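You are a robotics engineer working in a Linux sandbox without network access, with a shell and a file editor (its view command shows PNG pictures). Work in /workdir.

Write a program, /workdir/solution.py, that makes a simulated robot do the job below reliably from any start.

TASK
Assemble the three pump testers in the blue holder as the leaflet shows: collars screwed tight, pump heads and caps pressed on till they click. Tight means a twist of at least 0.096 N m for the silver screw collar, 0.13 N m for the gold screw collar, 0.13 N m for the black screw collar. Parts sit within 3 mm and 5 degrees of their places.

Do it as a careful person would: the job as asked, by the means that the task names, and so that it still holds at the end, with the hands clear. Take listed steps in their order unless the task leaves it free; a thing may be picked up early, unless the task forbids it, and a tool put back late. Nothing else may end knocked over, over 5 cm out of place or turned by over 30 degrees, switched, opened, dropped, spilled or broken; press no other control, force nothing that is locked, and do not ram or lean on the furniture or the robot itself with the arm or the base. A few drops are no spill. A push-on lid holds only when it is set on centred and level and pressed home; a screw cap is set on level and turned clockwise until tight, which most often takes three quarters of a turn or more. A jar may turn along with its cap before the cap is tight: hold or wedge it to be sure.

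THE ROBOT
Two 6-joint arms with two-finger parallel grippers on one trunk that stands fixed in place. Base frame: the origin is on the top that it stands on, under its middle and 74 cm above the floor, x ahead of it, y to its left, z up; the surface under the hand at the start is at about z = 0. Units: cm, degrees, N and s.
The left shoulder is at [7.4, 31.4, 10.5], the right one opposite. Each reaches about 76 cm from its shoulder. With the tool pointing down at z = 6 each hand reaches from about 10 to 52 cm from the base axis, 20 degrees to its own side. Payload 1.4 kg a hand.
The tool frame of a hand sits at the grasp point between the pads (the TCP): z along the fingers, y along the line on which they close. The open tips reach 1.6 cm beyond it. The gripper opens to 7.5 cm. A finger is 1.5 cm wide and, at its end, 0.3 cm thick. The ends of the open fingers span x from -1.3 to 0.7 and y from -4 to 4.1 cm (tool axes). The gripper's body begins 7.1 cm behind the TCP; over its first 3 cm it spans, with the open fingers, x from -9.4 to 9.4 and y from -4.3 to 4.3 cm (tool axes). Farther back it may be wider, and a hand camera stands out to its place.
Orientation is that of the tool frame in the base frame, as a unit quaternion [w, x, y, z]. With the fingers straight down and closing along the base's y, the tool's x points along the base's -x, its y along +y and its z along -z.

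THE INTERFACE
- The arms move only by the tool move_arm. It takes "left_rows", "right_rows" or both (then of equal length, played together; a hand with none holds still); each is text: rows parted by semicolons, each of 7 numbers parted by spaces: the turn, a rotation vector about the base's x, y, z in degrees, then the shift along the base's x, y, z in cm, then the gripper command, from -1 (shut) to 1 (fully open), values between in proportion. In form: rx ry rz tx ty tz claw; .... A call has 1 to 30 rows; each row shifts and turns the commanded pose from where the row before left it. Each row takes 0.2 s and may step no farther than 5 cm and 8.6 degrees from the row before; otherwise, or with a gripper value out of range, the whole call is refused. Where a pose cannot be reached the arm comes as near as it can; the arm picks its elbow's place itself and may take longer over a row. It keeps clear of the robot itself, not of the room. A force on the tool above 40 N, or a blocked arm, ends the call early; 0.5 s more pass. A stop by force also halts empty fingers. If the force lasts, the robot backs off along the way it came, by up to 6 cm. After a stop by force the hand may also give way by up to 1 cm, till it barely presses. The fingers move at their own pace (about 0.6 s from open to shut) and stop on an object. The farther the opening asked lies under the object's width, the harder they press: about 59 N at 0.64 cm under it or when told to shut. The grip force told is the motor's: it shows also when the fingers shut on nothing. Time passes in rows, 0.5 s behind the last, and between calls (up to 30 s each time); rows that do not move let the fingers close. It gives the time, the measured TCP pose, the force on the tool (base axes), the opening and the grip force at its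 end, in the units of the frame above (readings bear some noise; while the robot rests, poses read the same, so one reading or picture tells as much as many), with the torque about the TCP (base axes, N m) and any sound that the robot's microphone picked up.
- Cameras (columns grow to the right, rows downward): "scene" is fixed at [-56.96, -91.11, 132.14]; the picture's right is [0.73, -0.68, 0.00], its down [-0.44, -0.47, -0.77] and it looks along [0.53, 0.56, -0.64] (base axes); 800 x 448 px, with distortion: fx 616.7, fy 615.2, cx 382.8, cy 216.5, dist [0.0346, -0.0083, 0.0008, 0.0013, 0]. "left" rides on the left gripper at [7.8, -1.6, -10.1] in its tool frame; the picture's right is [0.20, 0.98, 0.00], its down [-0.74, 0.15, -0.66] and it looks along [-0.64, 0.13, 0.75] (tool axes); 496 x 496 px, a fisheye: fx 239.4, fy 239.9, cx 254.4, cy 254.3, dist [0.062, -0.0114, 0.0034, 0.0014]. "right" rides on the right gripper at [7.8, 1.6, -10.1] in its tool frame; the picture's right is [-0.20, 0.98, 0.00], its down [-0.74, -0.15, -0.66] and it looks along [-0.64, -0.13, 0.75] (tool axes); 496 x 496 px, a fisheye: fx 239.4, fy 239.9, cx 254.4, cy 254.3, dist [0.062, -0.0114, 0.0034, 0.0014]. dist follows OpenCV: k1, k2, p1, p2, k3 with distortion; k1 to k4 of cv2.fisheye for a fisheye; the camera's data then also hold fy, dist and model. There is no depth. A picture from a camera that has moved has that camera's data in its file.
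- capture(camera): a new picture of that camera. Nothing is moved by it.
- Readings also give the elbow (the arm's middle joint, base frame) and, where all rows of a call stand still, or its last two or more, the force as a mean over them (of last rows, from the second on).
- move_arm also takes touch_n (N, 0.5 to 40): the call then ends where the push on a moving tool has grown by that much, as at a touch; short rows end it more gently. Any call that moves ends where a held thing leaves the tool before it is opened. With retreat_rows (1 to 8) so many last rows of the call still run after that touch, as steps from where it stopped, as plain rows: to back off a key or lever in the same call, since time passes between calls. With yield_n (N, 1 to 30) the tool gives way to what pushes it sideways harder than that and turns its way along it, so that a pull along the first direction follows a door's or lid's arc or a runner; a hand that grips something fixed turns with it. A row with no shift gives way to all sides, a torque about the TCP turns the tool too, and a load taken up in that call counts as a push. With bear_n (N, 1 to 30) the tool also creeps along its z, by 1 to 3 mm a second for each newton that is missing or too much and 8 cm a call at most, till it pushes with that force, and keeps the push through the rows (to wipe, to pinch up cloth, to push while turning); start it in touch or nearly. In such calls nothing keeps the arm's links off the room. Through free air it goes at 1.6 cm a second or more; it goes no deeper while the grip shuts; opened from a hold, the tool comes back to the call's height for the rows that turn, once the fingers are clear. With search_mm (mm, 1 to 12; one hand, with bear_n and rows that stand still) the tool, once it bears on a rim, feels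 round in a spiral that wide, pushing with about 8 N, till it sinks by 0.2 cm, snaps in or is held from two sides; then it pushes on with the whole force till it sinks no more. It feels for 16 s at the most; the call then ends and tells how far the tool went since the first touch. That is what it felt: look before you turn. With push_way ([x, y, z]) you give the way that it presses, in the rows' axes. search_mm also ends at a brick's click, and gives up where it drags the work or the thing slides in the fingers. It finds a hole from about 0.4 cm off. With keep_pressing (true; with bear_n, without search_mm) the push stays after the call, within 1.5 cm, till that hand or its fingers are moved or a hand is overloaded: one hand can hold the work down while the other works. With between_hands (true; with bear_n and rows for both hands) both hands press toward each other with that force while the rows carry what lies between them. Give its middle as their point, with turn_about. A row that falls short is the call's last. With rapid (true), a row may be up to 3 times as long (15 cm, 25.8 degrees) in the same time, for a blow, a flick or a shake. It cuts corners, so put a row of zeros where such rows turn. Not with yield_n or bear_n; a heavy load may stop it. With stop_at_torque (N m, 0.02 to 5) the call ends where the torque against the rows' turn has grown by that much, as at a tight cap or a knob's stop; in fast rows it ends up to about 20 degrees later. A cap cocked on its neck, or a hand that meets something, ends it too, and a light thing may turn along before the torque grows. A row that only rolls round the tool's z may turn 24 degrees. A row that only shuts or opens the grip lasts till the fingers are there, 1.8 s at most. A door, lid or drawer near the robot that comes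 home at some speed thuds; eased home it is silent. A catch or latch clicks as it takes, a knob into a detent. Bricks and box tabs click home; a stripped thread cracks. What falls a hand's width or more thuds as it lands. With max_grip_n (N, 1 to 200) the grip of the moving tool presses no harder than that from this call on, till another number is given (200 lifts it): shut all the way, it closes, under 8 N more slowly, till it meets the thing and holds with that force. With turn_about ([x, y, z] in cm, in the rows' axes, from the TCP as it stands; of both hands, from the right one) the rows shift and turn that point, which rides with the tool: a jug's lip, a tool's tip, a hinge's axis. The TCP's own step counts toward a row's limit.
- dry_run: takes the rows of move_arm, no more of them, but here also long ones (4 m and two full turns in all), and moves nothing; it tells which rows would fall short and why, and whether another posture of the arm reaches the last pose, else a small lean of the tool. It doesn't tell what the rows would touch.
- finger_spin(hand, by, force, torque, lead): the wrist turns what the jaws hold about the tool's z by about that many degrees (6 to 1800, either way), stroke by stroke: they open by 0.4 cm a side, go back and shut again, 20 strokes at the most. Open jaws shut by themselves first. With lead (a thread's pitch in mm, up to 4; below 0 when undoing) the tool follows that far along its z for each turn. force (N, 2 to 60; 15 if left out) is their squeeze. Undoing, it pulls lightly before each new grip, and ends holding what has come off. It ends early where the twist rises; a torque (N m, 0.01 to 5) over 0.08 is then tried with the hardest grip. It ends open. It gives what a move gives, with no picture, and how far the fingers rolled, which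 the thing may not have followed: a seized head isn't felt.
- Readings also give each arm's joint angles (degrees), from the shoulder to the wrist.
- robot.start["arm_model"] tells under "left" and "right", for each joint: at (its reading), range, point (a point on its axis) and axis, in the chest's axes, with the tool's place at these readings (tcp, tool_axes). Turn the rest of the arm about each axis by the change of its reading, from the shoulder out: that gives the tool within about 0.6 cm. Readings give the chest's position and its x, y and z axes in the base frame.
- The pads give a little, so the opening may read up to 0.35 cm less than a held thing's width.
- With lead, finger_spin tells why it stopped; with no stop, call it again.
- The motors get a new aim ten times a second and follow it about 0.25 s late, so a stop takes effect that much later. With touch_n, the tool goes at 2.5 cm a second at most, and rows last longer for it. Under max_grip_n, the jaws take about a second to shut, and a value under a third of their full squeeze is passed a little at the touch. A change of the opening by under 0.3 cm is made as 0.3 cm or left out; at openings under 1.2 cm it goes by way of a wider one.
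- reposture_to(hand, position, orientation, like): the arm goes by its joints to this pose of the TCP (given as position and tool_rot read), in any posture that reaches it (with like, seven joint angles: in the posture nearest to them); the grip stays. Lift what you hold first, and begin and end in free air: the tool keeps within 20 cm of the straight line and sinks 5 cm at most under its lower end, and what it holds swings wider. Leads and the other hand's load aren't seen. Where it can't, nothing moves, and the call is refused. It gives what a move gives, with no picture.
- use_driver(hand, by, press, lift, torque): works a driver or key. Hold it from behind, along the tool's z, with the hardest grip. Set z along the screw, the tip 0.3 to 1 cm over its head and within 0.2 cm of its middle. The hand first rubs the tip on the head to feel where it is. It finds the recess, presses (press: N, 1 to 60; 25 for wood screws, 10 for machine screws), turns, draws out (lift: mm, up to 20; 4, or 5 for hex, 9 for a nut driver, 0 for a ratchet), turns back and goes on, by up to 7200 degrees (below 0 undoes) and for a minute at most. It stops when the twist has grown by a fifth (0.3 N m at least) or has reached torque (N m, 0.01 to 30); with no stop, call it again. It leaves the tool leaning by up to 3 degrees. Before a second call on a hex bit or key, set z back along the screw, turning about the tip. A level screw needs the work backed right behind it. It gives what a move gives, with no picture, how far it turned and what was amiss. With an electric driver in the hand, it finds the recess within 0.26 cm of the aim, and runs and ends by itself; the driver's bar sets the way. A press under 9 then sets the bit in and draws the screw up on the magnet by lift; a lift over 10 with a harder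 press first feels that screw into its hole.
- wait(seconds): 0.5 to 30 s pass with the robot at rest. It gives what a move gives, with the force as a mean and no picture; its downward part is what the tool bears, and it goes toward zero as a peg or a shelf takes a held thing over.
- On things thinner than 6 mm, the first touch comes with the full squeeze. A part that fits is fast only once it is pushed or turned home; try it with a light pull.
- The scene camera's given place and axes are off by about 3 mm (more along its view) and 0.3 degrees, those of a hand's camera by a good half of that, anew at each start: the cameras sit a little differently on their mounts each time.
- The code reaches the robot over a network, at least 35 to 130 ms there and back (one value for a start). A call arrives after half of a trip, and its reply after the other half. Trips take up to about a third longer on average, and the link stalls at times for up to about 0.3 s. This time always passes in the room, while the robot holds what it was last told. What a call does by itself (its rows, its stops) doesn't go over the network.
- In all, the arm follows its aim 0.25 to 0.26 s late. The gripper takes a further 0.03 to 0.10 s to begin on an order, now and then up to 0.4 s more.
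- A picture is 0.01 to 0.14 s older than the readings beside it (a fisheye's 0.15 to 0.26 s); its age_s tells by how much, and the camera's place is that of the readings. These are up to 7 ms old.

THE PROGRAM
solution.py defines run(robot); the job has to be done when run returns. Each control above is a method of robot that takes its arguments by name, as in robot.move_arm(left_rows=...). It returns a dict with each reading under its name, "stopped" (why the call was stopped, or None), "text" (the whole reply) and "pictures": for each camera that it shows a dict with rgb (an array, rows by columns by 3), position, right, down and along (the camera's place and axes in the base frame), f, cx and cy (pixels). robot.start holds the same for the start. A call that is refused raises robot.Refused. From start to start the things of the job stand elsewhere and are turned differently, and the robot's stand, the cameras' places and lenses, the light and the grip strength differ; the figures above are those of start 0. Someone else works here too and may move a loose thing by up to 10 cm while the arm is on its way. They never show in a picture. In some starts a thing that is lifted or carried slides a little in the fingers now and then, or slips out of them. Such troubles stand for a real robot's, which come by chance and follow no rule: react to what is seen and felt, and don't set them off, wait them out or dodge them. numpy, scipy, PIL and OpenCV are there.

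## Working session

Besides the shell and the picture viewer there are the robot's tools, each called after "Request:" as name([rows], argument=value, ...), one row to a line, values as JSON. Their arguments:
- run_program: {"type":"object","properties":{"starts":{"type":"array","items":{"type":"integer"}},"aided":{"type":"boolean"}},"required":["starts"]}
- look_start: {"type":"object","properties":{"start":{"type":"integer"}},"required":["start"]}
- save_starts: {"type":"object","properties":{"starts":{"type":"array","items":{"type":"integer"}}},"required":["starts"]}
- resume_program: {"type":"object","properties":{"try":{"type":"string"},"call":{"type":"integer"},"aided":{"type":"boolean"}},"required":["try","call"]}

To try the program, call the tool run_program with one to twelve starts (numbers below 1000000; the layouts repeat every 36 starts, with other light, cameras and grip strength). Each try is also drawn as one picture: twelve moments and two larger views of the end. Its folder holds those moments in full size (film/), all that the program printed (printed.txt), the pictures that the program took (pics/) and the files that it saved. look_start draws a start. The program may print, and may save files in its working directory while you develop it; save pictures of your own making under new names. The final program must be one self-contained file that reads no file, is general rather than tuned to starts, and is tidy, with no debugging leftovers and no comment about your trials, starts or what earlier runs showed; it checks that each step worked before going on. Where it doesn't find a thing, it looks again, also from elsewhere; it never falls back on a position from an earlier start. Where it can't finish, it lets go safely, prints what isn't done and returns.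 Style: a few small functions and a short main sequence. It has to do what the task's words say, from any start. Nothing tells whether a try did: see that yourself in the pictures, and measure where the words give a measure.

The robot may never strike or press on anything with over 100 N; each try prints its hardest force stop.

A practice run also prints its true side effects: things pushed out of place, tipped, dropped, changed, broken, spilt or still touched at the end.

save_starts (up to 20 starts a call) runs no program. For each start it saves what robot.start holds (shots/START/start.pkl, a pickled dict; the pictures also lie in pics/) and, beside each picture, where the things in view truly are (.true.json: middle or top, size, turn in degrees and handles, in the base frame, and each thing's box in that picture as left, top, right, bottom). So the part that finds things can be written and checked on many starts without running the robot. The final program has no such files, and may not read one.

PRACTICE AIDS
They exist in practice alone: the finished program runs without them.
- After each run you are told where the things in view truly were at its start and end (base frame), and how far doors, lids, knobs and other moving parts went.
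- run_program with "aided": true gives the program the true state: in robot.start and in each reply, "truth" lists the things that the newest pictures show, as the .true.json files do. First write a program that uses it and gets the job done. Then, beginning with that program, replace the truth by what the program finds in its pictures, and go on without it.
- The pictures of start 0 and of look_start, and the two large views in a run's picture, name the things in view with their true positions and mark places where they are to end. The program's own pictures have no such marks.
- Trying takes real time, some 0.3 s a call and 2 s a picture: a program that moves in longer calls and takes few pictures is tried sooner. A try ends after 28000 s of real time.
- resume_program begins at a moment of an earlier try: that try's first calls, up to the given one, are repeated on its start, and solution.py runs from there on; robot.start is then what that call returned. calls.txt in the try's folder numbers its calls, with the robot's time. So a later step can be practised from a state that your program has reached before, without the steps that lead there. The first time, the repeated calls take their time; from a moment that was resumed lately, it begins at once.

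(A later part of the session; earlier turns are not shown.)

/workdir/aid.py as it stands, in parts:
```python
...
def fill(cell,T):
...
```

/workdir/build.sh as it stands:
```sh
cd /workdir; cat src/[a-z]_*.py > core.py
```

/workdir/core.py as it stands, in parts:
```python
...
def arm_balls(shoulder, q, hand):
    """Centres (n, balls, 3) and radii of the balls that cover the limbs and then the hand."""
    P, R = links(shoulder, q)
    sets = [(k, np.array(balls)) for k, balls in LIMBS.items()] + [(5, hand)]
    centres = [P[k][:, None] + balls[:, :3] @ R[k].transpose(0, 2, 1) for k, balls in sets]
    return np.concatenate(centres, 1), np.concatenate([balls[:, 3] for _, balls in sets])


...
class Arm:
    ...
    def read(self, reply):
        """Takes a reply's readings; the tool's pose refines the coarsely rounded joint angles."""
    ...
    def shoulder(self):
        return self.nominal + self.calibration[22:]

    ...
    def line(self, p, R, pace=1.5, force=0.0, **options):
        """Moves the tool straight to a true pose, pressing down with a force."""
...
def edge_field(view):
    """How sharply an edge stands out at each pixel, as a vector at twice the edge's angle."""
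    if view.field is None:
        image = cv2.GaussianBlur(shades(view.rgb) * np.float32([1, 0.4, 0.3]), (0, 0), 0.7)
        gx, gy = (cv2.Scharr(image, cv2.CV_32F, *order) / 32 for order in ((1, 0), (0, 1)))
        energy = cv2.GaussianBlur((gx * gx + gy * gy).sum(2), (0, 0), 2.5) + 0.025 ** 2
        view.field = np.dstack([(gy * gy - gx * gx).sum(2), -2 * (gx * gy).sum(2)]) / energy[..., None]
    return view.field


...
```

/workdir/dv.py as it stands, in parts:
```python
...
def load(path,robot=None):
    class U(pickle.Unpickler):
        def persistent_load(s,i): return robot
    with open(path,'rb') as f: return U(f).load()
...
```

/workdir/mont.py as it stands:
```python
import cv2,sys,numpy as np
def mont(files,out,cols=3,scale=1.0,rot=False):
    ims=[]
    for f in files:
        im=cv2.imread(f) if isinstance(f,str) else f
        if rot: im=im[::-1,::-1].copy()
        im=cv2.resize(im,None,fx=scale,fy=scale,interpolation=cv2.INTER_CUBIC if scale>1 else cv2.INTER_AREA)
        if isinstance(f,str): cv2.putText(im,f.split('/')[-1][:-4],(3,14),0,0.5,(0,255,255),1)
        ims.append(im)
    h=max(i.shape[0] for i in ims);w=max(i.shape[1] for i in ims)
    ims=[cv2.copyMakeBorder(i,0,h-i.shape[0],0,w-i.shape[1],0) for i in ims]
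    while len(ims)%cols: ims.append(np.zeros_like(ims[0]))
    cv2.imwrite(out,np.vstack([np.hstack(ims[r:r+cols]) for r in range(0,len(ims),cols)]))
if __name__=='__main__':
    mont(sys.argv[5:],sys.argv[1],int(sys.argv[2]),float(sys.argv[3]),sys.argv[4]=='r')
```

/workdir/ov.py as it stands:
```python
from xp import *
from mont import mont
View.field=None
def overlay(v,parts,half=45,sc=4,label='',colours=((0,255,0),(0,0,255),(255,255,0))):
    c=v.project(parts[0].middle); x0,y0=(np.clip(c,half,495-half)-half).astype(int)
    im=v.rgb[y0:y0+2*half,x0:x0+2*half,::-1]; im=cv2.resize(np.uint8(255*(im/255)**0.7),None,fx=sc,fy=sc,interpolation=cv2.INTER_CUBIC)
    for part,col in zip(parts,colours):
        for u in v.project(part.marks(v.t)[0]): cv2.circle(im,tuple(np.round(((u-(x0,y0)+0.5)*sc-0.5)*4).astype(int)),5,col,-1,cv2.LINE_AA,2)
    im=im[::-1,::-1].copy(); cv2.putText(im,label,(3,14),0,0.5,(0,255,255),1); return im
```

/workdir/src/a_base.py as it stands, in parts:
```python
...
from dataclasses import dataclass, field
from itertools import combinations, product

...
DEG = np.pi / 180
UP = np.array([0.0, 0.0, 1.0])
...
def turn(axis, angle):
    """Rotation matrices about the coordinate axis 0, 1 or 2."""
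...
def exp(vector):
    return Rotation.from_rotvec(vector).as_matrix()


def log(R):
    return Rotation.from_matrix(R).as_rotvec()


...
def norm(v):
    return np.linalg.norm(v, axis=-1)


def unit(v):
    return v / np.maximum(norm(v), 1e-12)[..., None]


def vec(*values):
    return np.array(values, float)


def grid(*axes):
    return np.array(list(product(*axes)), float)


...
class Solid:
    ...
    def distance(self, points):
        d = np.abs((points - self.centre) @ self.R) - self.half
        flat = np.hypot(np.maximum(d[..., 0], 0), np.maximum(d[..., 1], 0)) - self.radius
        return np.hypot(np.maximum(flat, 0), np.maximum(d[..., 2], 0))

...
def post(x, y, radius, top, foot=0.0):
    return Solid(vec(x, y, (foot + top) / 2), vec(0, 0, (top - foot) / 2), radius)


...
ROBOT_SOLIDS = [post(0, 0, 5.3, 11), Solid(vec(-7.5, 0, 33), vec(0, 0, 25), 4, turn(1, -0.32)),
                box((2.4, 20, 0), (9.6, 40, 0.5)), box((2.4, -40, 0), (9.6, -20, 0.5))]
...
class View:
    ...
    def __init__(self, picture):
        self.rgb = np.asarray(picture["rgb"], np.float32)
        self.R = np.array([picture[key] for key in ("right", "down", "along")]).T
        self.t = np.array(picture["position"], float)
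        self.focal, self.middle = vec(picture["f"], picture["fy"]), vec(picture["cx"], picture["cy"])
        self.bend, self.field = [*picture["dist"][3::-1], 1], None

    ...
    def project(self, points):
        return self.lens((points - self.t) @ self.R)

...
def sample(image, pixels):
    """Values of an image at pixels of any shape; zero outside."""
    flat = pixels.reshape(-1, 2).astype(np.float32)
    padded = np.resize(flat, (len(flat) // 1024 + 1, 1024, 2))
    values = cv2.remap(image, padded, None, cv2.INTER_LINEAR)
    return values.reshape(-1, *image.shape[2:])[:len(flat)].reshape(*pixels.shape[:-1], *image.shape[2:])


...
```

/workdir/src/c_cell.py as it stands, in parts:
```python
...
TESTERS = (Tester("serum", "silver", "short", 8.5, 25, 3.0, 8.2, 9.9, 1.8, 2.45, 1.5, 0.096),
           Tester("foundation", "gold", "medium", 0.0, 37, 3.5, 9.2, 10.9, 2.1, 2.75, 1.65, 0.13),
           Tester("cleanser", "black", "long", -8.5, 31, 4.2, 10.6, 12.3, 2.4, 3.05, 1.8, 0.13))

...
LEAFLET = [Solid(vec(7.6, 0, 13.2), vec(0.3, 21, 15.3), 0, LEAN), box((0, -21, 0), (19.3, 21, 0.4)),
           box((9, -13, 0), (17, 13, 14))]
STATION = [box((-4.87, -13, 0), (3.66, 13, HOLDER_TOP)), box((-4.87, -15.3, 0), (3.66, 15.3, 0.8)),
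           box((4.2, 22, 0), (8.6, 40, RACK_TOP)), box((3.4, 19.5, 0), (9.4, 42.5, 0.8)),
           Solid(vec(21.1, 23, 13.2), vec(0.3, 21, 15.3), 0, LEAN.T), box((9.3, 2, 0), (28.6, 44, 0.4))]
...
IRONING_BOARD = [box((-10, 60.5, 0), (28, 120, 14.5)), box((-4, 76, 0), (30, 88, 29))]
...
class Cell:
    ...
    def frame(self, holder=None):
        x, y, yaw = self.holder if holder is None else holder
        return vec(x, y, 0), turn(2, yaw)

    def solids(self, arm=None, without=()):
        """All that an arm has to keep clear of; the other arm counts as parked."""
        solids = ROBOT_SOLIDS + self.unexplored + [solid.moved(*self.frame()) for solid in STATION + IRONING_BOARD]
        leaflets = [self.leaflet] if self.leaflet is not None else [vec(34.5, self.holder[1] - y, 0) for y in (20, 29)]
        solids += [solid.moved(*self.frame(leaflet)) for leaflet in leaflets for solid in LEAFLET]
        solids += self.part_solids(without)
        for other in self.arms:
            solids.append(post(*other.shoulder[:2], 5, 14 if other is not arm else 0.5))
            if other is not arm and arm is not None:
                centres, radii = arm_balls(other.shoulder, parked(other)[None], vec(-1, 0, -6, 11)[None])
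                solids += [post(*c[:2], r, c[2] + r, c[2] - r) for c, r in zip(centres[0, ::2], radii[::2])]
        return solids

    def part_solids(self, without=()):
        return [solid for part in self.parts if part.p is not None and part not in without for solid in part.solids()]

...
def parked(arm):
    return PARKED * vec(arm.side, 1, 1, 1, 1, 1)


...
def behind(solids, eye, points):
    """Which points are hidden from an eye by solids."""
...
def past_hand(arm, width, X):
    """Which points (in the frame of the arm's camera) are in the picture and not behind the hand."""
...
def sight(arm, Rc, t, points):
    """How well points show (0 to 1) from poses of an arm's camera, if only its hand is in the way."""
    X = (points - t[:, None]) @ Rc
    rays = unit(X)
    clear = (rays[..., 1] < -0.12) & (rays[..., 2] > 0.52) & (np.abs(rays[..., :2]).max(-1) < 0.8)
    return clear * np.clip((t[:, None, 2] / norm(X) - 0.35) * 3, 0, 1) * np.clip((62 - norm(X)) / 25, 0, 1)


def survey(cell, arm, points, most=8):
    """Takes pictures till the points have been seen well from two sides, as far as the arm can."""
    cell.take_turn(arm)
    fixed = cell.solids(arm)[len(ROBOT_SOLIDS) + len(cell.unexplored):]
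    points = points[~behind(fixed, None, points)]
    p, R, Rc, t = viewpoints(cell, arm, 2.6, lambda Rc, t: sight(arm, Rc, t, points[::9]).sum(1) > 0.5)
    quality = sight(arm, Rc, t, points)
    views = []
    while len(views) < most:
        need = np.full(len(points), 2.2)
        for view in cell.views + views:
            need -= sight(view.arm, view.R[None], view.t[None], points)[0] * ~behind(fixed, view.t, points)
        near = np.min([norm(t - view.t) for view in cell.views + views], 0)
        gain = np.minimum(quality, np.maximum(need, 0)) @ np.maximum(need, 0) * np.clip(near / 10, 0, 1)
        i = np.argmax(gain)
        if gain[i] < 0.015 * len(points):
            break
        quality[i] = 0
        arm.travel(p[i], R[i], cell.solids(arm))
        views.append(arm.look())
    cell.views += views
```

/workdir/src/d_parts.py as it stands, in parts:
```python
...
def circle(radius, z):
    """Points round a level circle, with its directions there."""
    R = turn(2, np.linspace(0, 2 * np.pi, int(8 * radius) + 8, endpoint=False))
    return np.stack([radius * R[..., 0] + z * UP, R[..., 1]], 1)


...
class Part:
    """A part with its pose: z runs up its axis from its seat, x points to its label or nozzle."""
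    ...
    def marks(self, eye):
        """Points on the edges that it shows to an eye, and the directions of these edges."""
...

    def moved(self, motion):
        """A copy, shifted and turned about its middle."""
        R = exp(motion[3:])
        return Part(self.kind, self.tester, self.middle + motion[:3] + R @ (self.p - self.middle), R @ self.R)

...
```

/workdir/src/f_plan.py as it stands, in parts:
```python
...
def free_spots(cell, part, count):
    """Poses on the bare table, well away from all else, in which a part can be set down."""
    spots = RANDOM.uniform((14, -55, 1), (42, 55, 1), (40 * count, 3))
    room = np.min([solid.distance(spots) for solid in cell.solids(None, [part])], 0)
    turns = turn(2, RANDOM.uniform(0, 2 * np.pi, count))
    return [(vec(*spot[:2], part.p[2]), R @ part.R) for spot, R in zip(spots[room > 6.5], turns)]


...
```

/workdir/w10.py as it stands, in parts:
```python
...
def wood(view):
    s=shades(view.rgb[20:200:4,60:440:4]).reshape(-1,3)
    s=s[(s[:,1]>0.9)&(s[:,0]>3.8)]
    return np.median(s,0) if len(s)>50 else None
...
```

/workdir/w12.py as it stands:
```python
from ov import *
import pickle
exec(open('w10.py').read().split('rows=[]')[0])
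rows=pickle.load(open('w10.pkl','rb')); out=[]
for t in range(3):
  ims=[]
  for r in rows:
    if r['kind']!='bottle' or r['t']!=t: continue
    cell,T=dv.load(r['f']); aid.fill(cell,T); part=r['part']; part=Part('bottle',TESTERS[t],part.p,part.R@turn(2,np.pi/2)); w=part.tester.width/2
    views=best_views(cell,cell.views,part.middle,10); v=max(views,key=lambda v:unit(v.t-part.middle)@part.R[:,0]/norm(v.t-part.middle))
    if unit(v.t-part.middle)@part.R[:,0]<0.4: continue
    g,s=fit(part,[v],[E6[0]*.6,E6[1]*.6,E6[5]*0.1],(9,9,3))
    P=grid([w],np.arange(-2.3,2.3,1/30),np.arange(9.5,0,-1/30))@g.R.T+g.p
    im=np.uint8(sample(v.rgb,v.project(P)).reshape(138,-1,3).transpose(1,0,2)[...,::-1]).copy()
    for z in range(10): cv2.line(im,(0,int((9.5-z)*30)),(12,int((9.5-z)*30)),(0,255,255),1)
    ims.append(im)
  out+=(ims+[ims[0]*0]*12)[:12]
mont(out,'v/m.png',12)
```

View /workdir/v/m.png

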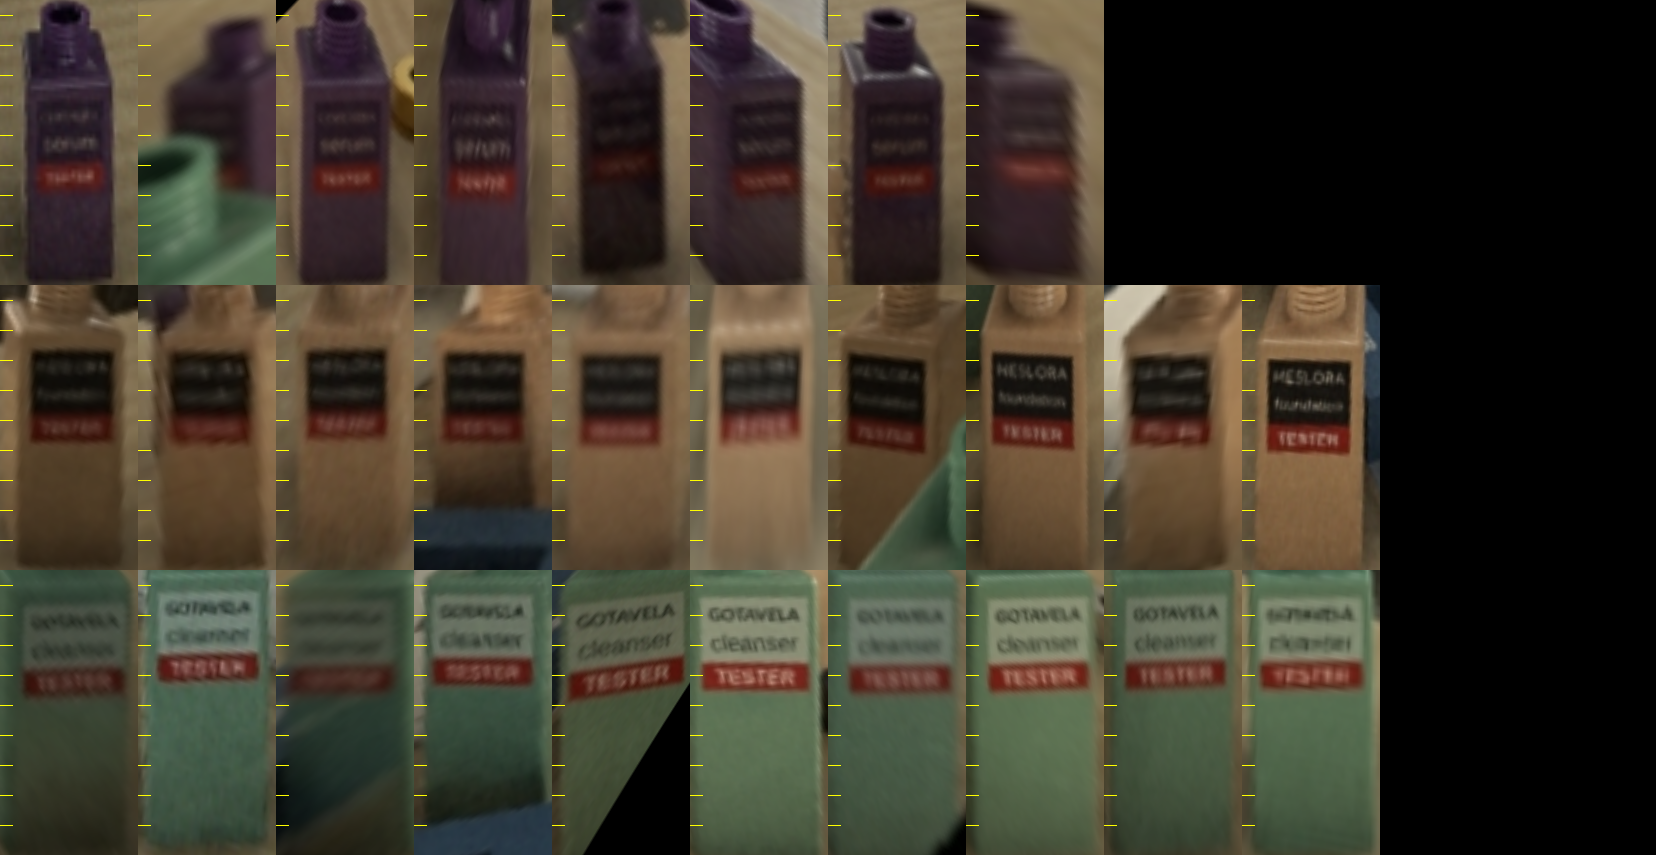

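```bash
cd /workdir; cat > src/e_sight.py <<'E'


# ---------------------------------------------------------------- seeing the parts

# Shades (see below) of the bottles, of the metal and plastic parts and of the holder, less those of the wood.
PAINTS = {"serum": (-0.8, -1.05, -1.6), "foundation": (-0.2, 0.5, -0.15), "cleanser": (-0.3, -1.4, 0.8),
          "silver": (-0.15, -0.7, -0.17), "gold": (-0.45, 1.5, 0.63), "black": (-1.2, -0.75, -0.22),
          "wood": (-0.1, 0, 0), "blue": (-0.7, -2.9, -0.2)}
PAINT_SPREAD = vec(0.4, 0.4, 0.22)
MOTIONS = np.eye(6)


def shades(rgb):
    """Brightness, redness over blueness, and greenness, on a logarithmic scale."""
    return np.log(rgb + 8) @ np.float32([[1, 9, -7], [1, 0, 14], [1, -9, -7]]) / 3


def edge_field(view):
    """How sharply an edge stands out at each pixel, as a vector at twice the edge's angle."""
    if view.field is None:
        image = cv2.GaussianBlur(shades(view.rgb) * np.float32([1, 0.4, 0.3]), (0, 0), 0.7)
        gx, gy = (cv2.Scharr(image, cv2.CV_32F, *order) / 32 for order in ((1, 0), (0, 1)))
        energy = cv2.GaussianBlur((gx * gx + gy * gy).sum(2), (0, 0), 2.5) + 0.025 ** 2
        view.field = np.dstack([(gy * gy - gx * gx).sum(2), -2 * (gx * gy).sum(2)]) / energy[..., None]
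    return view.field


def wood_shade(view):
    if view.wood is None:
        seen = shades(view.rgb[10:300:5, ::5]).reshape(-1, 3)
        wooden = seen[(seen[:, 1] > 0.9) & (seen[:, 0] > 3.8)]
        view.wood = np.median(wooden, 0) if len(wooden) > 60 else vec(4.9, 1.3, 0.2)
    return view.wood


def visible(view, points, hiding):
    return past_hand(view.arm, view.width, (points - view.t) @ view.R) & ~behind(hiding, view.t, points)


def edge_fit(part, view, motions, hiding=()):
    """How well the part's edges agree with a picture after each small motion (shift, turn)."""
    points, ways = part.marks(view.t)
    shown = visible(view, points, hiding)
    if shown.sum() < 8:
        return np.zeros(len(motions))
    points, ways = points[shown], ways[shown]
    way = unit(view.project(points + 0.01 * ways) - view.project(points))
    doubled = np.c_[way[:, 0] ** 2 - way[:, 1] ** 2, 2 * way[:, 0] * way[:, 1]]
    moved = (points - part.middle) @ exp(motions[:, 3:]).transpose(0, 2, 1) + part.middle + motions[:, None, :3]
    fits = np.tanh(0.6 * (sample(edge_field(view), view.project(moved)) * doubled).sum(-1))
    return fits.sum(1) / max(len(points), len(shown) / 2)


def fit(part, view, ranges, steps, hiding=()):
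    """The part moved, by up to the given motions either way, to where it fits a picture best; and how well."""
    ranges = np.array(ranges)
    for _ in range(3):
        motions = grid(*[np.linspace(-1, 1, n) for n in steps]) @ ranges
        scores = edge_fit(part, view, motions, hiding)
        part = part.moved(motions[scores.argmax()])
        ranges, steps = ranges * 1.5 / (np.array(steps)[:, None] - 1), [5] * len(steps)
    return part, scores.max()


def paint_fit(part, view):
    """How well the colours at the part's place in a picture agree with its own (0 to 1)."""
    shares = []
    for paint, points in part.patches(view.t):
        seen = shades(sample(view.rgb, view.project(points))) - wood_shade(view)
        likeness = 1 / (1 + norm((seen[:, None] - list(PAINTS.values())) / PAINT_SPREAD) ** 2) ** 2
        shares.append(np.mean(likeness[:, list(PAINTS).index(paint)] / likeness.sum(1)))
    return np.mean(shares)


def label_evidence(bottle, view, hiding=()):
    """For each of a bottle's four faces, how much a picture speaks for or against the label's red strip."""
    r, evidence = bottle.tester.width / 2, np.zeros(4)
    for k in range(4):
        R = bottle.R @ turn(2, k * np.pi / 2)
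        points = grid([r], bottle.tester.height - 4.6 + vec(-0.4, 0, 0.4, 1.3), np.linspace(0.7 - r, r - 0.7, 7))
        points = points[:, [0, 2, 1]] @ R.T + bottle.p
        facing = unit(view.t - points[10]) @ R[:, 0]
        if facing > 0.2 and visible(view, points, hiding).mean() > 0.8:
            red, green, _ = np.log(sample(view.rgb, view.project(points)) + 8).T
            redness = np.median((red - green).reshape(4, 7), 1)
            evidence[k] = np.clip((redness[:3].max() - redness[3] - 0.2) / 0.15, -1, 2) * facing * 25 / norm(view.t - bottle.p)
    return evidence


def oddness(views, xs, ys):
    """A map of how unlike bare wood the table looks in all pictures that show it."""
    points = np.stack(np.broadcast_arrays(xs[:, None], ys, 0.9), -1)
    total, weight = np.zeros((2, len(xs), len(ys)))
    for view in views:
        seen = shades(sample(cv2.GaussianBlur(view.rgb, (0, 0), 0.8), view.project(points)))
        wooden = np.float32(norm((seen - wood_shade(view)) / vec(0.55, 0.6, 0.3)) < 1)[..., None]
        around = cv2.blur(seen * wooden, (31, 31)) / (cv2.blur(wooden, (31, 31))[..., None] + 1e-6)
        quality = sight(view.arm, view.R[None], view.t[None], points.reshape(-1, 3)).reshape(total.shape)
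        total += quality * np.log(cv2.blur(np.minimum(norm(seen - around), 0.6), (3, 3)) + 0.02)
        weight += quality
    return np.float32(np.exp(total / (weight + 1e-9)) * (weight > 0.05))


def table_map(cell, views):
    xs, ys = np.arange(0, 56, 0.25), cell.holder[1] + np.arange(-59, 59, 0.25)
    return oddness(views, xs, ys), grid(xs, ys, [0.3]).reshape(len(xs), len(ys), 3)


def odd_spots(cell, views, known):
    """Places on the table where something lies that is none of the known solids."""
    odd, points = table_map(cell, views)
    taken = np.min([solid.distance(points) for solid in known], 0) < 0.5
    odd[taken] = 0.05
    blobs = cv2.GaussianBlur(odd, (0, 0), 2) + cv2.GaussianBlur(odd, (0, 0), 5) - 1.5 * cv2.GaussianBlur(odd, (0, 0), 11)
    peaks = (blobs == maximum_filter(blobs, 15)) & (blobs > 0.08) & ~taken
    return points[peaks][np.argsort(-blobs[peaks])][:45]


def best_views(views, point, hiding, count=5):
    worth = [sight(view.arm, view.R[None], view.t[None], point[None])[0, 0] / norm(view.t - point) for view in views]
    ranked = (views[i] for i in np.argsort(worth)[::-1] if worth[i] > 0)
    return list(islice((view for view in ranked if not behind(hiding, view.t, point[None])[0]), count))


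def weigh(part, views, reach):
    """The part shifted to where it fits several pictures best, each with some slack; and how well."""
    offsets = np.arange(-reach, reach + 0.01, 0.25)
    motions = grid(offsets, offsets) @ MOTIONS[:2]
    fits = np.array([edge_fit(part, view, motions).reshape(len(offsets), -1) for view in views])
    scores = np.average(0.7 * maximum_filter(fits, (1, 3, 3)) + 0.3 * fits, 0, [norm(view.t - part.p) ** -2 for view in views])
    part = part.moved(motions[scores.argmax()])
    return part, scores.max() + 0.35 * np.mean([paint_fit(part, view) for view in views])


def recognise(part, spot, views, stances):
    """The best pose for a part near a spot on the table, and its score."""
    guesses = [part.resting(spot, R) for R in stances]
    guesses = [guess for guess in guesses if np.mean([paint_fit(guess, view) for view in views]) > 0.17]
    if not guesses:
        return None, 0.0
    best = max((weigh(guess, views[:3], 1.5) for guess in guesses), key=lambda found: found[1])[0]
    turns = (-10, -5, 0, 5, 10) if part.kind == "bottle" or abs(best.R[2, 2]) < 0.5 else (0,)
    return max((weigh(best.moved(MOTIONS[5] * a * DEG), views, 0.75) for a in turns), key=lambda found: found[1])


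def find_parts(cell, parts, views, upset=False):
    """Gives poses to those parts that the pictures show on the table."""
    known = cell.furniture() + cell.part_solids(parts)
    spots = odd_spots(cell, views, known)
    found = []
    for spot in spots:
        near = best_views(views, spot + UP, known)
        found += [(*recognise(part, spot, near, part.stances(upset)), part) for part in parts if near]
    placed = {}
    for guess, score, part in sorted(found, key=lambda entry: -entry[1]):
        if score > 0.3 and part not in placed and all(norm((guess.middle - other.middle)[:2]) > 2.4 for other in placed):
            part.p, part.R, placed[part] = guess.p, guess.R, score
    return placed, found
E
python - <<'E'
s=open('src/a_base.py').read()
s=s.replace("self.bend, self.field = [*picture[\"dist\"][3::-1], 1], None","self.bend, self.field, self.wood = [*picture[\"dist\"][3::-1], 1], None, None")
s=s.replace("from itertools import combinations, product","from itertools import combinations, islice, product")
open('src/a_base.py','w').write(s)
s=open('src/d_parts.py').read()
s=s.replace('''    def moved(self, motion):''','''    def patches(self, eye):
        """Its paints, each with points that show this paint to an eye."""
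        t, r = self.tester, self.sections()[0][0]
        rings = {"bottle": [(t.bottle, 0.6 * r, 1), (t.bottle, 0.4 * r, t.height - 1.2)], "pump": [(t.colour, 0.3, 0.8)],
                 "collar": [(t.colour, 0.65 * r, 1)], "head": [(t.colour, 0.45 * r, 0.9)],
                 "cap": [(t.colour, r, 0.45), ("silver", r, 3.2)]}[self.kind]
        for paint, radius, z in rings:
            ring = circle(radius, 0)[:, 0] @ self.R.T
            facing = ring[np.argsort(ring @ (self.p - eye))[:7]] if radius == r else ring
            yield paint, self.p + self.R[:, 2] * z + facing

    def stances(self, upset):
        """The ways in which it may rest on the table: as it was laid out, or after a fall."""
        lying = list(turn(2, np.arange(0, 360, 20) * DEG) @ turn(1, np.pi / 2))
        standing = list(turn(2, np.arange(0, 90, 15) * DEG)) if self.kind == "bottle" else [np.eye(3)]
        if not upset:
            return lying if self.kind == "cap" else standing
        return lying + {"bottle": standing, "pump": []}.get(self.kind, standing + [turn(0, np.pi)])

    def resting(self, spot, R):
        """A copy that rests with its middle over a spot on the table."""
        sections = np.array(self.sections())
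        foot, top = sections[0, 1], sections[-1, 2]
        height = (top - foot) / 2 if abs(R[2, 2]) > 0.5 else sections[:, 0].max()
        return Part(self.kind, self.tester, vec(*spot[:2], height) - R[:, 2] * (foot + top) / 2, R)

    def moved(self, motion):''')
open('src/d_parts.py','w').write(s)
s=open('src/c_cell.py').read()
old=s[s.index("    def solids(self, arm=None"):s.index("        solids += self.part_solids(without)")]
new='''    def furniture(self):
        """What stands fixed; till the leaflet is found, it counts at all places where it may be."""
        solids = ROBOT_SOLIDS + [solid.moved(*self.frame()) for solid in STATION]
        solids += [post(*arm.shoulder[:2], 4, 12) for arm in self.arms]
        leaflets = [self.leaflet] if self.leaflet is not None else [vec(34.5, self.holder[1] - y, 0) for y in (20, 29)]
        return solids + [solid.moved(*self.frame(leaflet)) for leaflet in leaflets for solid in LEAFLET]

    def solids(self, arm=None, without=()):
        """All that an arm has to keep clear of; the other arm counts as parked."""
        solids = self.furniture() + self.unexplored + [solid.moved(*self.frame()) for solid in IRONING_BOARD]
'''
print(s[s.index("    def solids(self, arm=None"):s.index("    def part_solids")])
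E
```

```text
    def solids(self, arm=None, without=()):
        """All that an arm has to keep clear of; the other arm counts as parked."""
        solids = ROBOT_SOLIDS + self.unexplored + [solid.moved(*self.frame()) for solid in STATION + IRONING_BOARD]
        leaflets = [self.leaflet] if self.leaflet is not None else [vec(34.5, self.holder[1] - y, 0) for y in (20, 29)]
        solids += [solid.moved(*self.frame(leaflet)) for leaflet in leaflets for solid in LEAFLET]
        solids += self.part_solids(without)
        for other in self.arms:
            solids.append(post(*other.shoulder[:2], 5, 14 if other is not arm else 0.5))
            if other is not arm and arm is not None:
                centres, radii = arm_balls(other.shoulder, parked(other)[None], vec(-1, 0, -6, 11)[None])
                solids += [post(*c[:2], r, c[2] + r, c[2] - r) for c, r in zip(centres[0, ::2], radii[::2])]
        return solids
```

```bash
cd /workdir; python - <<'E'
s=open('src/c_cell.py').read()
old=s[s.index("    def solids(self, arm=None"):s.index("    def part_solids")]
new='''    def furniture(self, arm=None):
        """What stands fixed, but for the arm's own column; a leaflet not found yet counts wherever it may be."""
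        solids = ROBOT_SOLIDS + [solid.moved(*self.frame()) for solid in STATION + IRONING_BOARD]
        solids += [post(*other.shoulder[:2], 5, 0.5 if other is arm else 14) for other in self.arms]
        leaflets = [self.leaflet] if self.leaflet is not None else [vec(34.5, self.holder[1] - y, 0) for y in (20, 29)]
        return solids + [solid.moved(*self.frame(leaflet)) for leaflet in leaflets for solid in LEAFLET]

    def solids(self, arm, without=()):
        """All that an arm has to keep clear of; the other arm counts as parked."""
        other = self.arms[arm is self.arms[0]]
        centres, radii = arm_balls(other.shoulder, parked(other)[None], vec(-1, 0, -6, 11)[None])
        balls = [post(*c[:2], r, c[2] + r, c[2] - r) for c, r in zip(centres[0, ::2], radii[::2])]
        return self.furniture(arm) + self.unexplored + self.part_solids(without) + balls

'''
s=s.replace(old,new)
s=s.replace("    fixed = cell.solids(arm)[len(ROBOT_SOLIDS) + len(cell.unexplored):]\n","    fixed = cell.furniture() + cell.part_solids()\n")
open('src/c_cell.py','w').write(s)
s=open('src/f_plan.py').read()
s=s.replace("cell.solids(None, [part])","cell.furniture() + cell.part_solids([part])")
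open('src/f_plan.py','w').write(s)
s=open('src/e_sight.py').read()
s=s.replace('''def odd_spots(cell''','''def find_leaflet(cell):
    """Fits the leaflet's lower edge and its free corner to where the bare wood ends."""
    odd, points = table_map(cell, cell.views)
    edge = np.vstack([grid([0.3], np.arange(-20, 20.0), [0]), grid(np.arange(1, 5, 0.5), [-21], [0])])
    inward = np.where(edge[:, 1:2] > -21, vec(0.8, 0, 0), vec(0, 0.8, 0))
    poses = grid(np.arange(1, 19, 0.4), np.arange(-34, -16, 0.5), np.arange(-12, 12, 1) * DEG) + cell.holder

    def level(marks):
        at = marks @ turn(2, -poses[:, 2]) + poses[:, None] * vec(1, 1, 0)
        return np.minimum(sample(odd, 4 * (at - points[0, 0])[..., 1::-1]), 0.3).mean(1)

    cell.leaflet = poses[np.argmax(level(edge + inward) - level(edge - inward))]


def odd_spots(cell''')
open('src/e_sight.py','w').write(s)
E
sh build.sh; sed -i 's/^View.field=None/View.field=View.wood=None/' ov.py
cat > w13.py <<'E'
from ov import *
import time,glob,pickle
out={}
for n in sys.argv[1:]:
    cell,T=dv.load(f'cells/{n}.pkl'); aid.fill(cell,T); true={(p.kind,p.tester):Part(p.kind,p.tester,p.p,p.R) for p in cell.parts}; L=cell.leaflet; t0=time.time()
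    for a in cell.arms: a.load=np.zeros((0,4))
    find_leaflet(cell); t1=time.time()
    loose=[p for p in cell.parts if p.kind!='pump']
    for p in loose: p.p=p.R=None
    placed,found=find_parts(cell,loose,cell.views); line=[]
    for p in loose:
        q=true[p.kind,p.tester]
        if p.p is None: line.append(f'{p}:MISSING'); continue
        e=norm(p.middle-q.middle); a=np.arccos(np.clip(p.R[:,2]@q.R[:,2],-1,1))/DEG
        if p.kind=='bottle':
            ev=sum(label_evidence(p,v,cell.furniture()+cell.part_solids([p])) for v in cell.views); p.R=p.R@turn(2,ev.argmax()*np.pi/2); a=norm(log(p.R.T@q.R@turn(2,np.pi/2)))/DEG; s=np.sort(ev); line.append(f'[{s[-1]:.1f},{s[-2]:.1f}]')
        rival=max([s for g,s,o in found if g is not None and ((o is p)!=(norm((g.middle-p.middle)[:2])<2.4))]+[0])
        line.append(f'{placed[p]:.2f}/{rival:.2f}'+(f' <{p} ERR {e:.1f} {a:.0f}>' if e>0.55 or a>8 else ''))
    print(n,'leaflet',(cell.leaflet-L)*(1,1,57),f'{t1-t0:.0f}s {time.time()-t1:.0f}s',len(found)//12,' '.join(line),flush=True)
E
python w13.py 0 1 2 3 4 6 7 8 > o1.txt & python w13.py 13 15 19 20 25 31 32 33 > o2.txt; wait; cat o1.txt o2.txt
```

```text
0 leaflet [-1.91 -0.66  0.06] 1s 12s 41 [1.6,0.0] 0.62/0.24 <serum bottle ERR 0.4 174> [2.1,0.5] 0.59/0.18 [4.4,1.8] 0.71/0.00 <cleanser bottle ERR 0.2 180> 0.53/0.50 0.85/0.55 0.86/0.54 0.64/0.50 0.87/0.55 0.77/0.54 0.69/0.61 <serum cap ERR 26.0 26> 0.60/0.61 0.69/0.61 <cleanser cap ERR 0.1 87>
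1 leaflet [-1.31 -0.74 -2.11] 1s 12s 40 [4.9,0.0] 0.82/0.14 [1.0,0.0] 0.62/0.31 <foundation bottle ERR 0.1 178> [3.2,0.3] 0.77/0.00 0.67/0.50 0.73/0.50 0.77/0.46 0.66/0.50 0.85/0.50 0.84/0.46 0.70/0.62 0.71/0.64 0.79/0.64
2 leaflet [-1.81 -1.1   1.1 ] 1s 11s 42 [8.7,-0.1] 0.80/0.00 <serum bottle ERR 0.3 179> [12.8,0.0] 0.63/0.21 [6.5,4.6] 0.75/0.10 0.53/0.49 0.80/0.49 0.87/0.56 0.50/0.67 0.81/0.49 0.76/0.67 0.66/0.67 <serum cap ERR 0.2 178> 0.65/0.68 0.77/0.68
3 leaflet [-1.8  -0.63 -0.14] 1s 12s 42 [0.8,0.0] 0.52/0.22 <serum bottle ERR 1.2 4> [3.1,0.6] 0.60/0.23 <foundation bottle ERR 0.2 177> [1.2,0.0] 0.80/0.32 <cleanser bottle ERR 0.1 178> 0.61/0.55 <serum collar ERR 47.6 0> 0.75/0.45 0.84/0.55 0.73/0.65 <serum head ERR 51.4 0> 0.87/0.45 0.83/0.55 0.66/0.60 0.71/0.60 0.54/0.49 <cleanser cap ERR 0.6 1>
4 leaflet [-2.1  -0.1   0.16] 1s 13s 42 [1.0,0.2] 0.59/0.00 <serum bottle ERR 0.3 179> [3.9,0.1] 0.57/0.13 [4.0,1.6] 0.72/0.00 0.58/0.46 0.74/0.40 0.63/0.53 0.65/0.68 0.75/0.40 0.89/0.68 0.66/0.65 <serum cap ERR 38.4 93> 0.75/0.57 0.51/0.56
6 leaflet [-1.7  -0.87 -0.1 ] 1s 14s 43 [4.9,0.0] 0.65/0.21 <serum bottle ERR 0.1 176> [0.6,0.5] 0.64/0.23 [5.8,1.1] 0.75/0.00 <cleanser bottle ERR 0.3 178> 0.60/0.48 0.72/0.50 0.80/0.55 0.62/0.48 0.91/0.50 0.72/0.55 0.68/0.62 0.75/0.62 0.70/0.60
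7 leaflet [-1.8  -0.43 -0.89] 1s 13s 42 [0.2,0.1] 0.67/0.00 <serum bottle ERR 0.2 180> [8.7,0.9] 0.73/0.22 [3.8,0.0] 0.78/0.14 0.65/0.46 0.72/0.44 0.84/0.54 0.55/0.51 0.78/0.44 0.73/0.54 0.72/0.62 0.83/0.62 0.68/0.57
8 leaflet [-1.5  -0.6  -0.08] 1s 12s 43 [-0.1,-0.2] 0.68/0.21 [2.0,-0.3] 0.40/0.14 <foundation bottle ERR 0.7 16> [0.6,0.0] 0.69/0.00 <cleanser bottle ERR 0.1 179> 0.45/0.42 0.79/0.49 0.68/0.39 0.54/0.67 1.00/0.49 0.80/0.67 0.64/0.63 0.63/0.62 0.71/0.63
13 leaflet [-2.   -0.83 -0.08] 1s 11s 43 [2.0,1.2] 0.80/0.00 [0.6,0.0] 0.66/0.28 [7.8,1.4] 0.70/0.00 <cleanser bottle ERR 0.1 179> 0.60/0.49 0.86/0.60 0.86/0.56 0.67/0.64 0.82/0.60 0.81/0.64 0.68/0.67 <serum cap ERR 32.2 59> 0.60/0.60 0.59/0.58
15 leaflet [-2.3  -0.53  0.98] 1s 12s 41 [1.7,0.3] 0.79/0.00 [1.8,0.6] 0.63/0.18 [12.2,0.0] 0.80/0.00 0.64/0.43 0.85/0.49 0.84/0.48 0.66/0.53 0.81/0.49 0.81/0.48 0.70/0.63 0.75/0.63 0.57/0.51
19 leaflet [-2.   -0.5   0.08] 1s 11s 42 [3.5,1.2] 0.61/0.28 <serum bottle ERR 0.2 179> [4.0,0.0] 0.60/0.23 [9.4,0.5] 0.83/0.00 <cleanser bottle ERR 0.3 179> 0.52/0.43 0.83/0.49 0.73/0.48 0.75/0.64 0.86/0.49 0.92/0.64 0.70/0.62 0.69/0.70 0.82/0.70
20 leaflet [-2.   -1.    0.92] 1s 12s 41 [0.0,-0.0] 0.75/0.25 <serum bottle ERR 0.3 179> [3.2,0.1] 0.64/0.24 <foundation bottle ERR 0.2 179> [6.0,3.5] 0.71/0.14 0.63/0.55 0.78/0.49 0.60/0.41 0.49/0.61 <serum head ERR 40.7 0> 0.91/0.49 0.68/0.61 0.81/0.60 0.60/0.60 0.71/0.60
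25 leaflet [-1.9  -0.5  -0.05] 1s 12s 43 [0.6,0.0] 0.57/0.40 <serum bottle ERR 0.8 177> [4.2,0.0] 0.63/0.29 [3.9,1.5] 0.69/0.00 0.57/0.47 0.89/0.50 0.80/0.56 0.56/0.49 0.73/0.50 0.81/0.56 0.69/0.57 0.52/0.51 0.56/0.49
31 leaflet [-2.  -0.5 -0. ] 1s 11s 43 [1.1,0.0] 0.74/0.29 <serum bottle ERR 0.1 177> [3.7,1.1] 0.56/0.28 <foundation bottle ERR 0.1 176> [3.2,0.3] 0.74/0.12 0.67/0.46 0.79/0.58 0.57/0.41 0.63/0.46 0.87/0.58 0.87/0.41 0.68/0.66 0.65/0.66 0.73/0.55
32 leaflet [-1.6  -0.73 -0.1 ] 1s 11s 41 [3.0,0.1] 0.80/0.00 <serum bottle ERR 0.3 177> [4.7,0.0] 0.64/0.29 <foundation bottle ERR 0.2 179> [4.9,0.3] 0.77/0.00 <cleanser bottle ERR 0.1 180> 0.47/0.51 <serum collar ERR 87.7 0> 0.82/0.53 0.86/0.52 0.61/0.60 0.75/0.53 0.80/0.60 0.72/0.60 0.78/0.60 0.72/0.56
33 leaflet [-1.91 -1.    1.05] 1s 13s 43 [4.8,0.0] 0.68/0.00 <serum bottle ERR 1.2 178> [7.2,0.0] 0.61/0.19 <foundation bottle ERR 0.2 176> [3.9,1.0] 0.77/0.12 <cleanser bottle ERR 0.4 180> 0.60/0.48 0.74/0.43 0.66/0.51 0.51/0.48 0.83/0.43 0.85/0.51 0.65/0.56 0.59/0.60 0.73/0.60
```

```bash
cd /workdir; sed -i 's/part.R@turn(2,np.pi\/2)/part.R@turn(2,-np.pi\/2)/' w12.py; python w12.py; cp v/m.png v/back.png
cat > w14.py <<'E'
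from ov import *
ims=[]
for n,kind,t in ((0,'cap',0),(3,'collar',0),(3,'head',0),(4,'cap',0),(13,'cap',0),(20,'head',0),(32,'collar',0),(2,'cap',0)):
    cell,T=dv.load(f'cells/{n}.pkl'); aid.fill(cell,T)
    for a in cell.arms: a.load=np.zeros((0,4))
    find_leaflet(cell); loose=[p for p in cell.parts if p.kind!='pump']
    p=[p for p in loose if p.kind==kind and p.tester is TESTERS[t]][0]; q=Part(p.kind,p.tester,p.p,p.R)
    for o in loose: o.p=o.R=None
    placed,found=find_parts(cell,loose,cell.views)
    g,s=max([(g,s) for g,s,o in found if o is p and g is not None and norm(g.middle-q.middle)<2]+[(q,0)],key=lambda e:e[1])
    for h,sc in ((p,placed[p]),(g,s)):
        views=best_views(cell.views,h.middle,cell.furniture(),3); print(n,h,h.middle-vec(*cell.holder[:2],0),sc,[round(paint_fit(h,v),2) for v in views])
        row=[overlay(v,[h],40,3,f"{n} {h} {sc:.2f}") for v in views]; ims+=row+[np.zeros_like(row[0])]*(3-len(row))
mont(ims,'v/m.png',6)
E
python w14.py
```

```text
0 serum cap [-1.6  61.    1.45] 0.6883319898967519 [np.float64(0.87)]
0 serum cap [-9.6  36.25  1.45] 0.5823205442325321 [np.float64(0.89), np.float64(0.87), np.float64(0.81)]
3 serum collar [10.4 43.   0.9] 0.6145269070052148 [np.float64(0.88)]
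3 serum collar [ 7.9  -4.75  0.9 ] 0.5527653819738784 [np.float64(0.66), np.float64(0.5), np.float64(0.68)]
3 serum head [ 7.15 42.    0.8 ] 0.7340200798965497 [np.float64(0.81)]
3 serum head [-8.1 -7.   0.8] 0.6472312452854492 [np.float64(0.53), np.float64(0.56), np.float64(0.62)]
4 serum cap [-0.35 60.5   1.45] 0.6628061980474637 [np.float64(0.75)]
4 serum cap [-21.6   28.25   1.45] 0.6453312072749446 [np.float64(0.72), np.float64(0.77), np.float64(0.74)]
13 serum cap [-33.85  -9.25   1.45] 0.6829305434570251 [np.float64(0.64)]
13 serum cap [-13.85  16.5    1.45] 0.6650978266372263 [np.float64(0.83), np.float64(0.86), np.float64(0.83)]
20 serum head [ 7.15 41.75  0.8 ] 0.48856926786077015 [np.float64(0.88), np.float64(0.89)]
20 serum head [-18.1    9.75   0.8 ] 0.485252981894273 [np.float64(0.8), np.float64(0.36), np.float64(0.35)]
32 serum collar [15.15 60.5   0.9 ] 0.4699686247419776 [np.float64(0.83), np.float64(0.82)]
32 serum collar [-20.1  -20.25   0.9 ] 0.43023200375439563 [np.float64(0.66), np.float64(0.55), np.float64(0.53)]
2 serum cap [-1.85 18.75  1.45] 0.6595693740620067 [np.float64(0.63), np.float64(0.76), np.float64(0.77)]
2 serum cap [-1.85 18.75  1.45] 0.6595693740620067 [np.float64(0.63), np.float64(0.76), np.float64(0.77)]Traceback (most recent call last):
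  File "/workdir/w12.py", line 12, in <module>
    g,s=fit(part,[v],[E6[0]*.6,E6[1]*.6,E6[5]*0.1],(9,9,3))
        ~~~^^^^^^^^^^^^^^^^^^^^^^^^^^^^^^^^^^^^^^^^^^^^^^^^
  File "/workdir/core.py", line 1063, in fit
    scores = edge_fit(part, view, motions, hiding)
  File "/workdir/core.py", line 1046, in edge_fit
    points, ways = part.marks(view.t)
                              ^^^^^^
AttributeError: 'list' object has no attribute 't'
```

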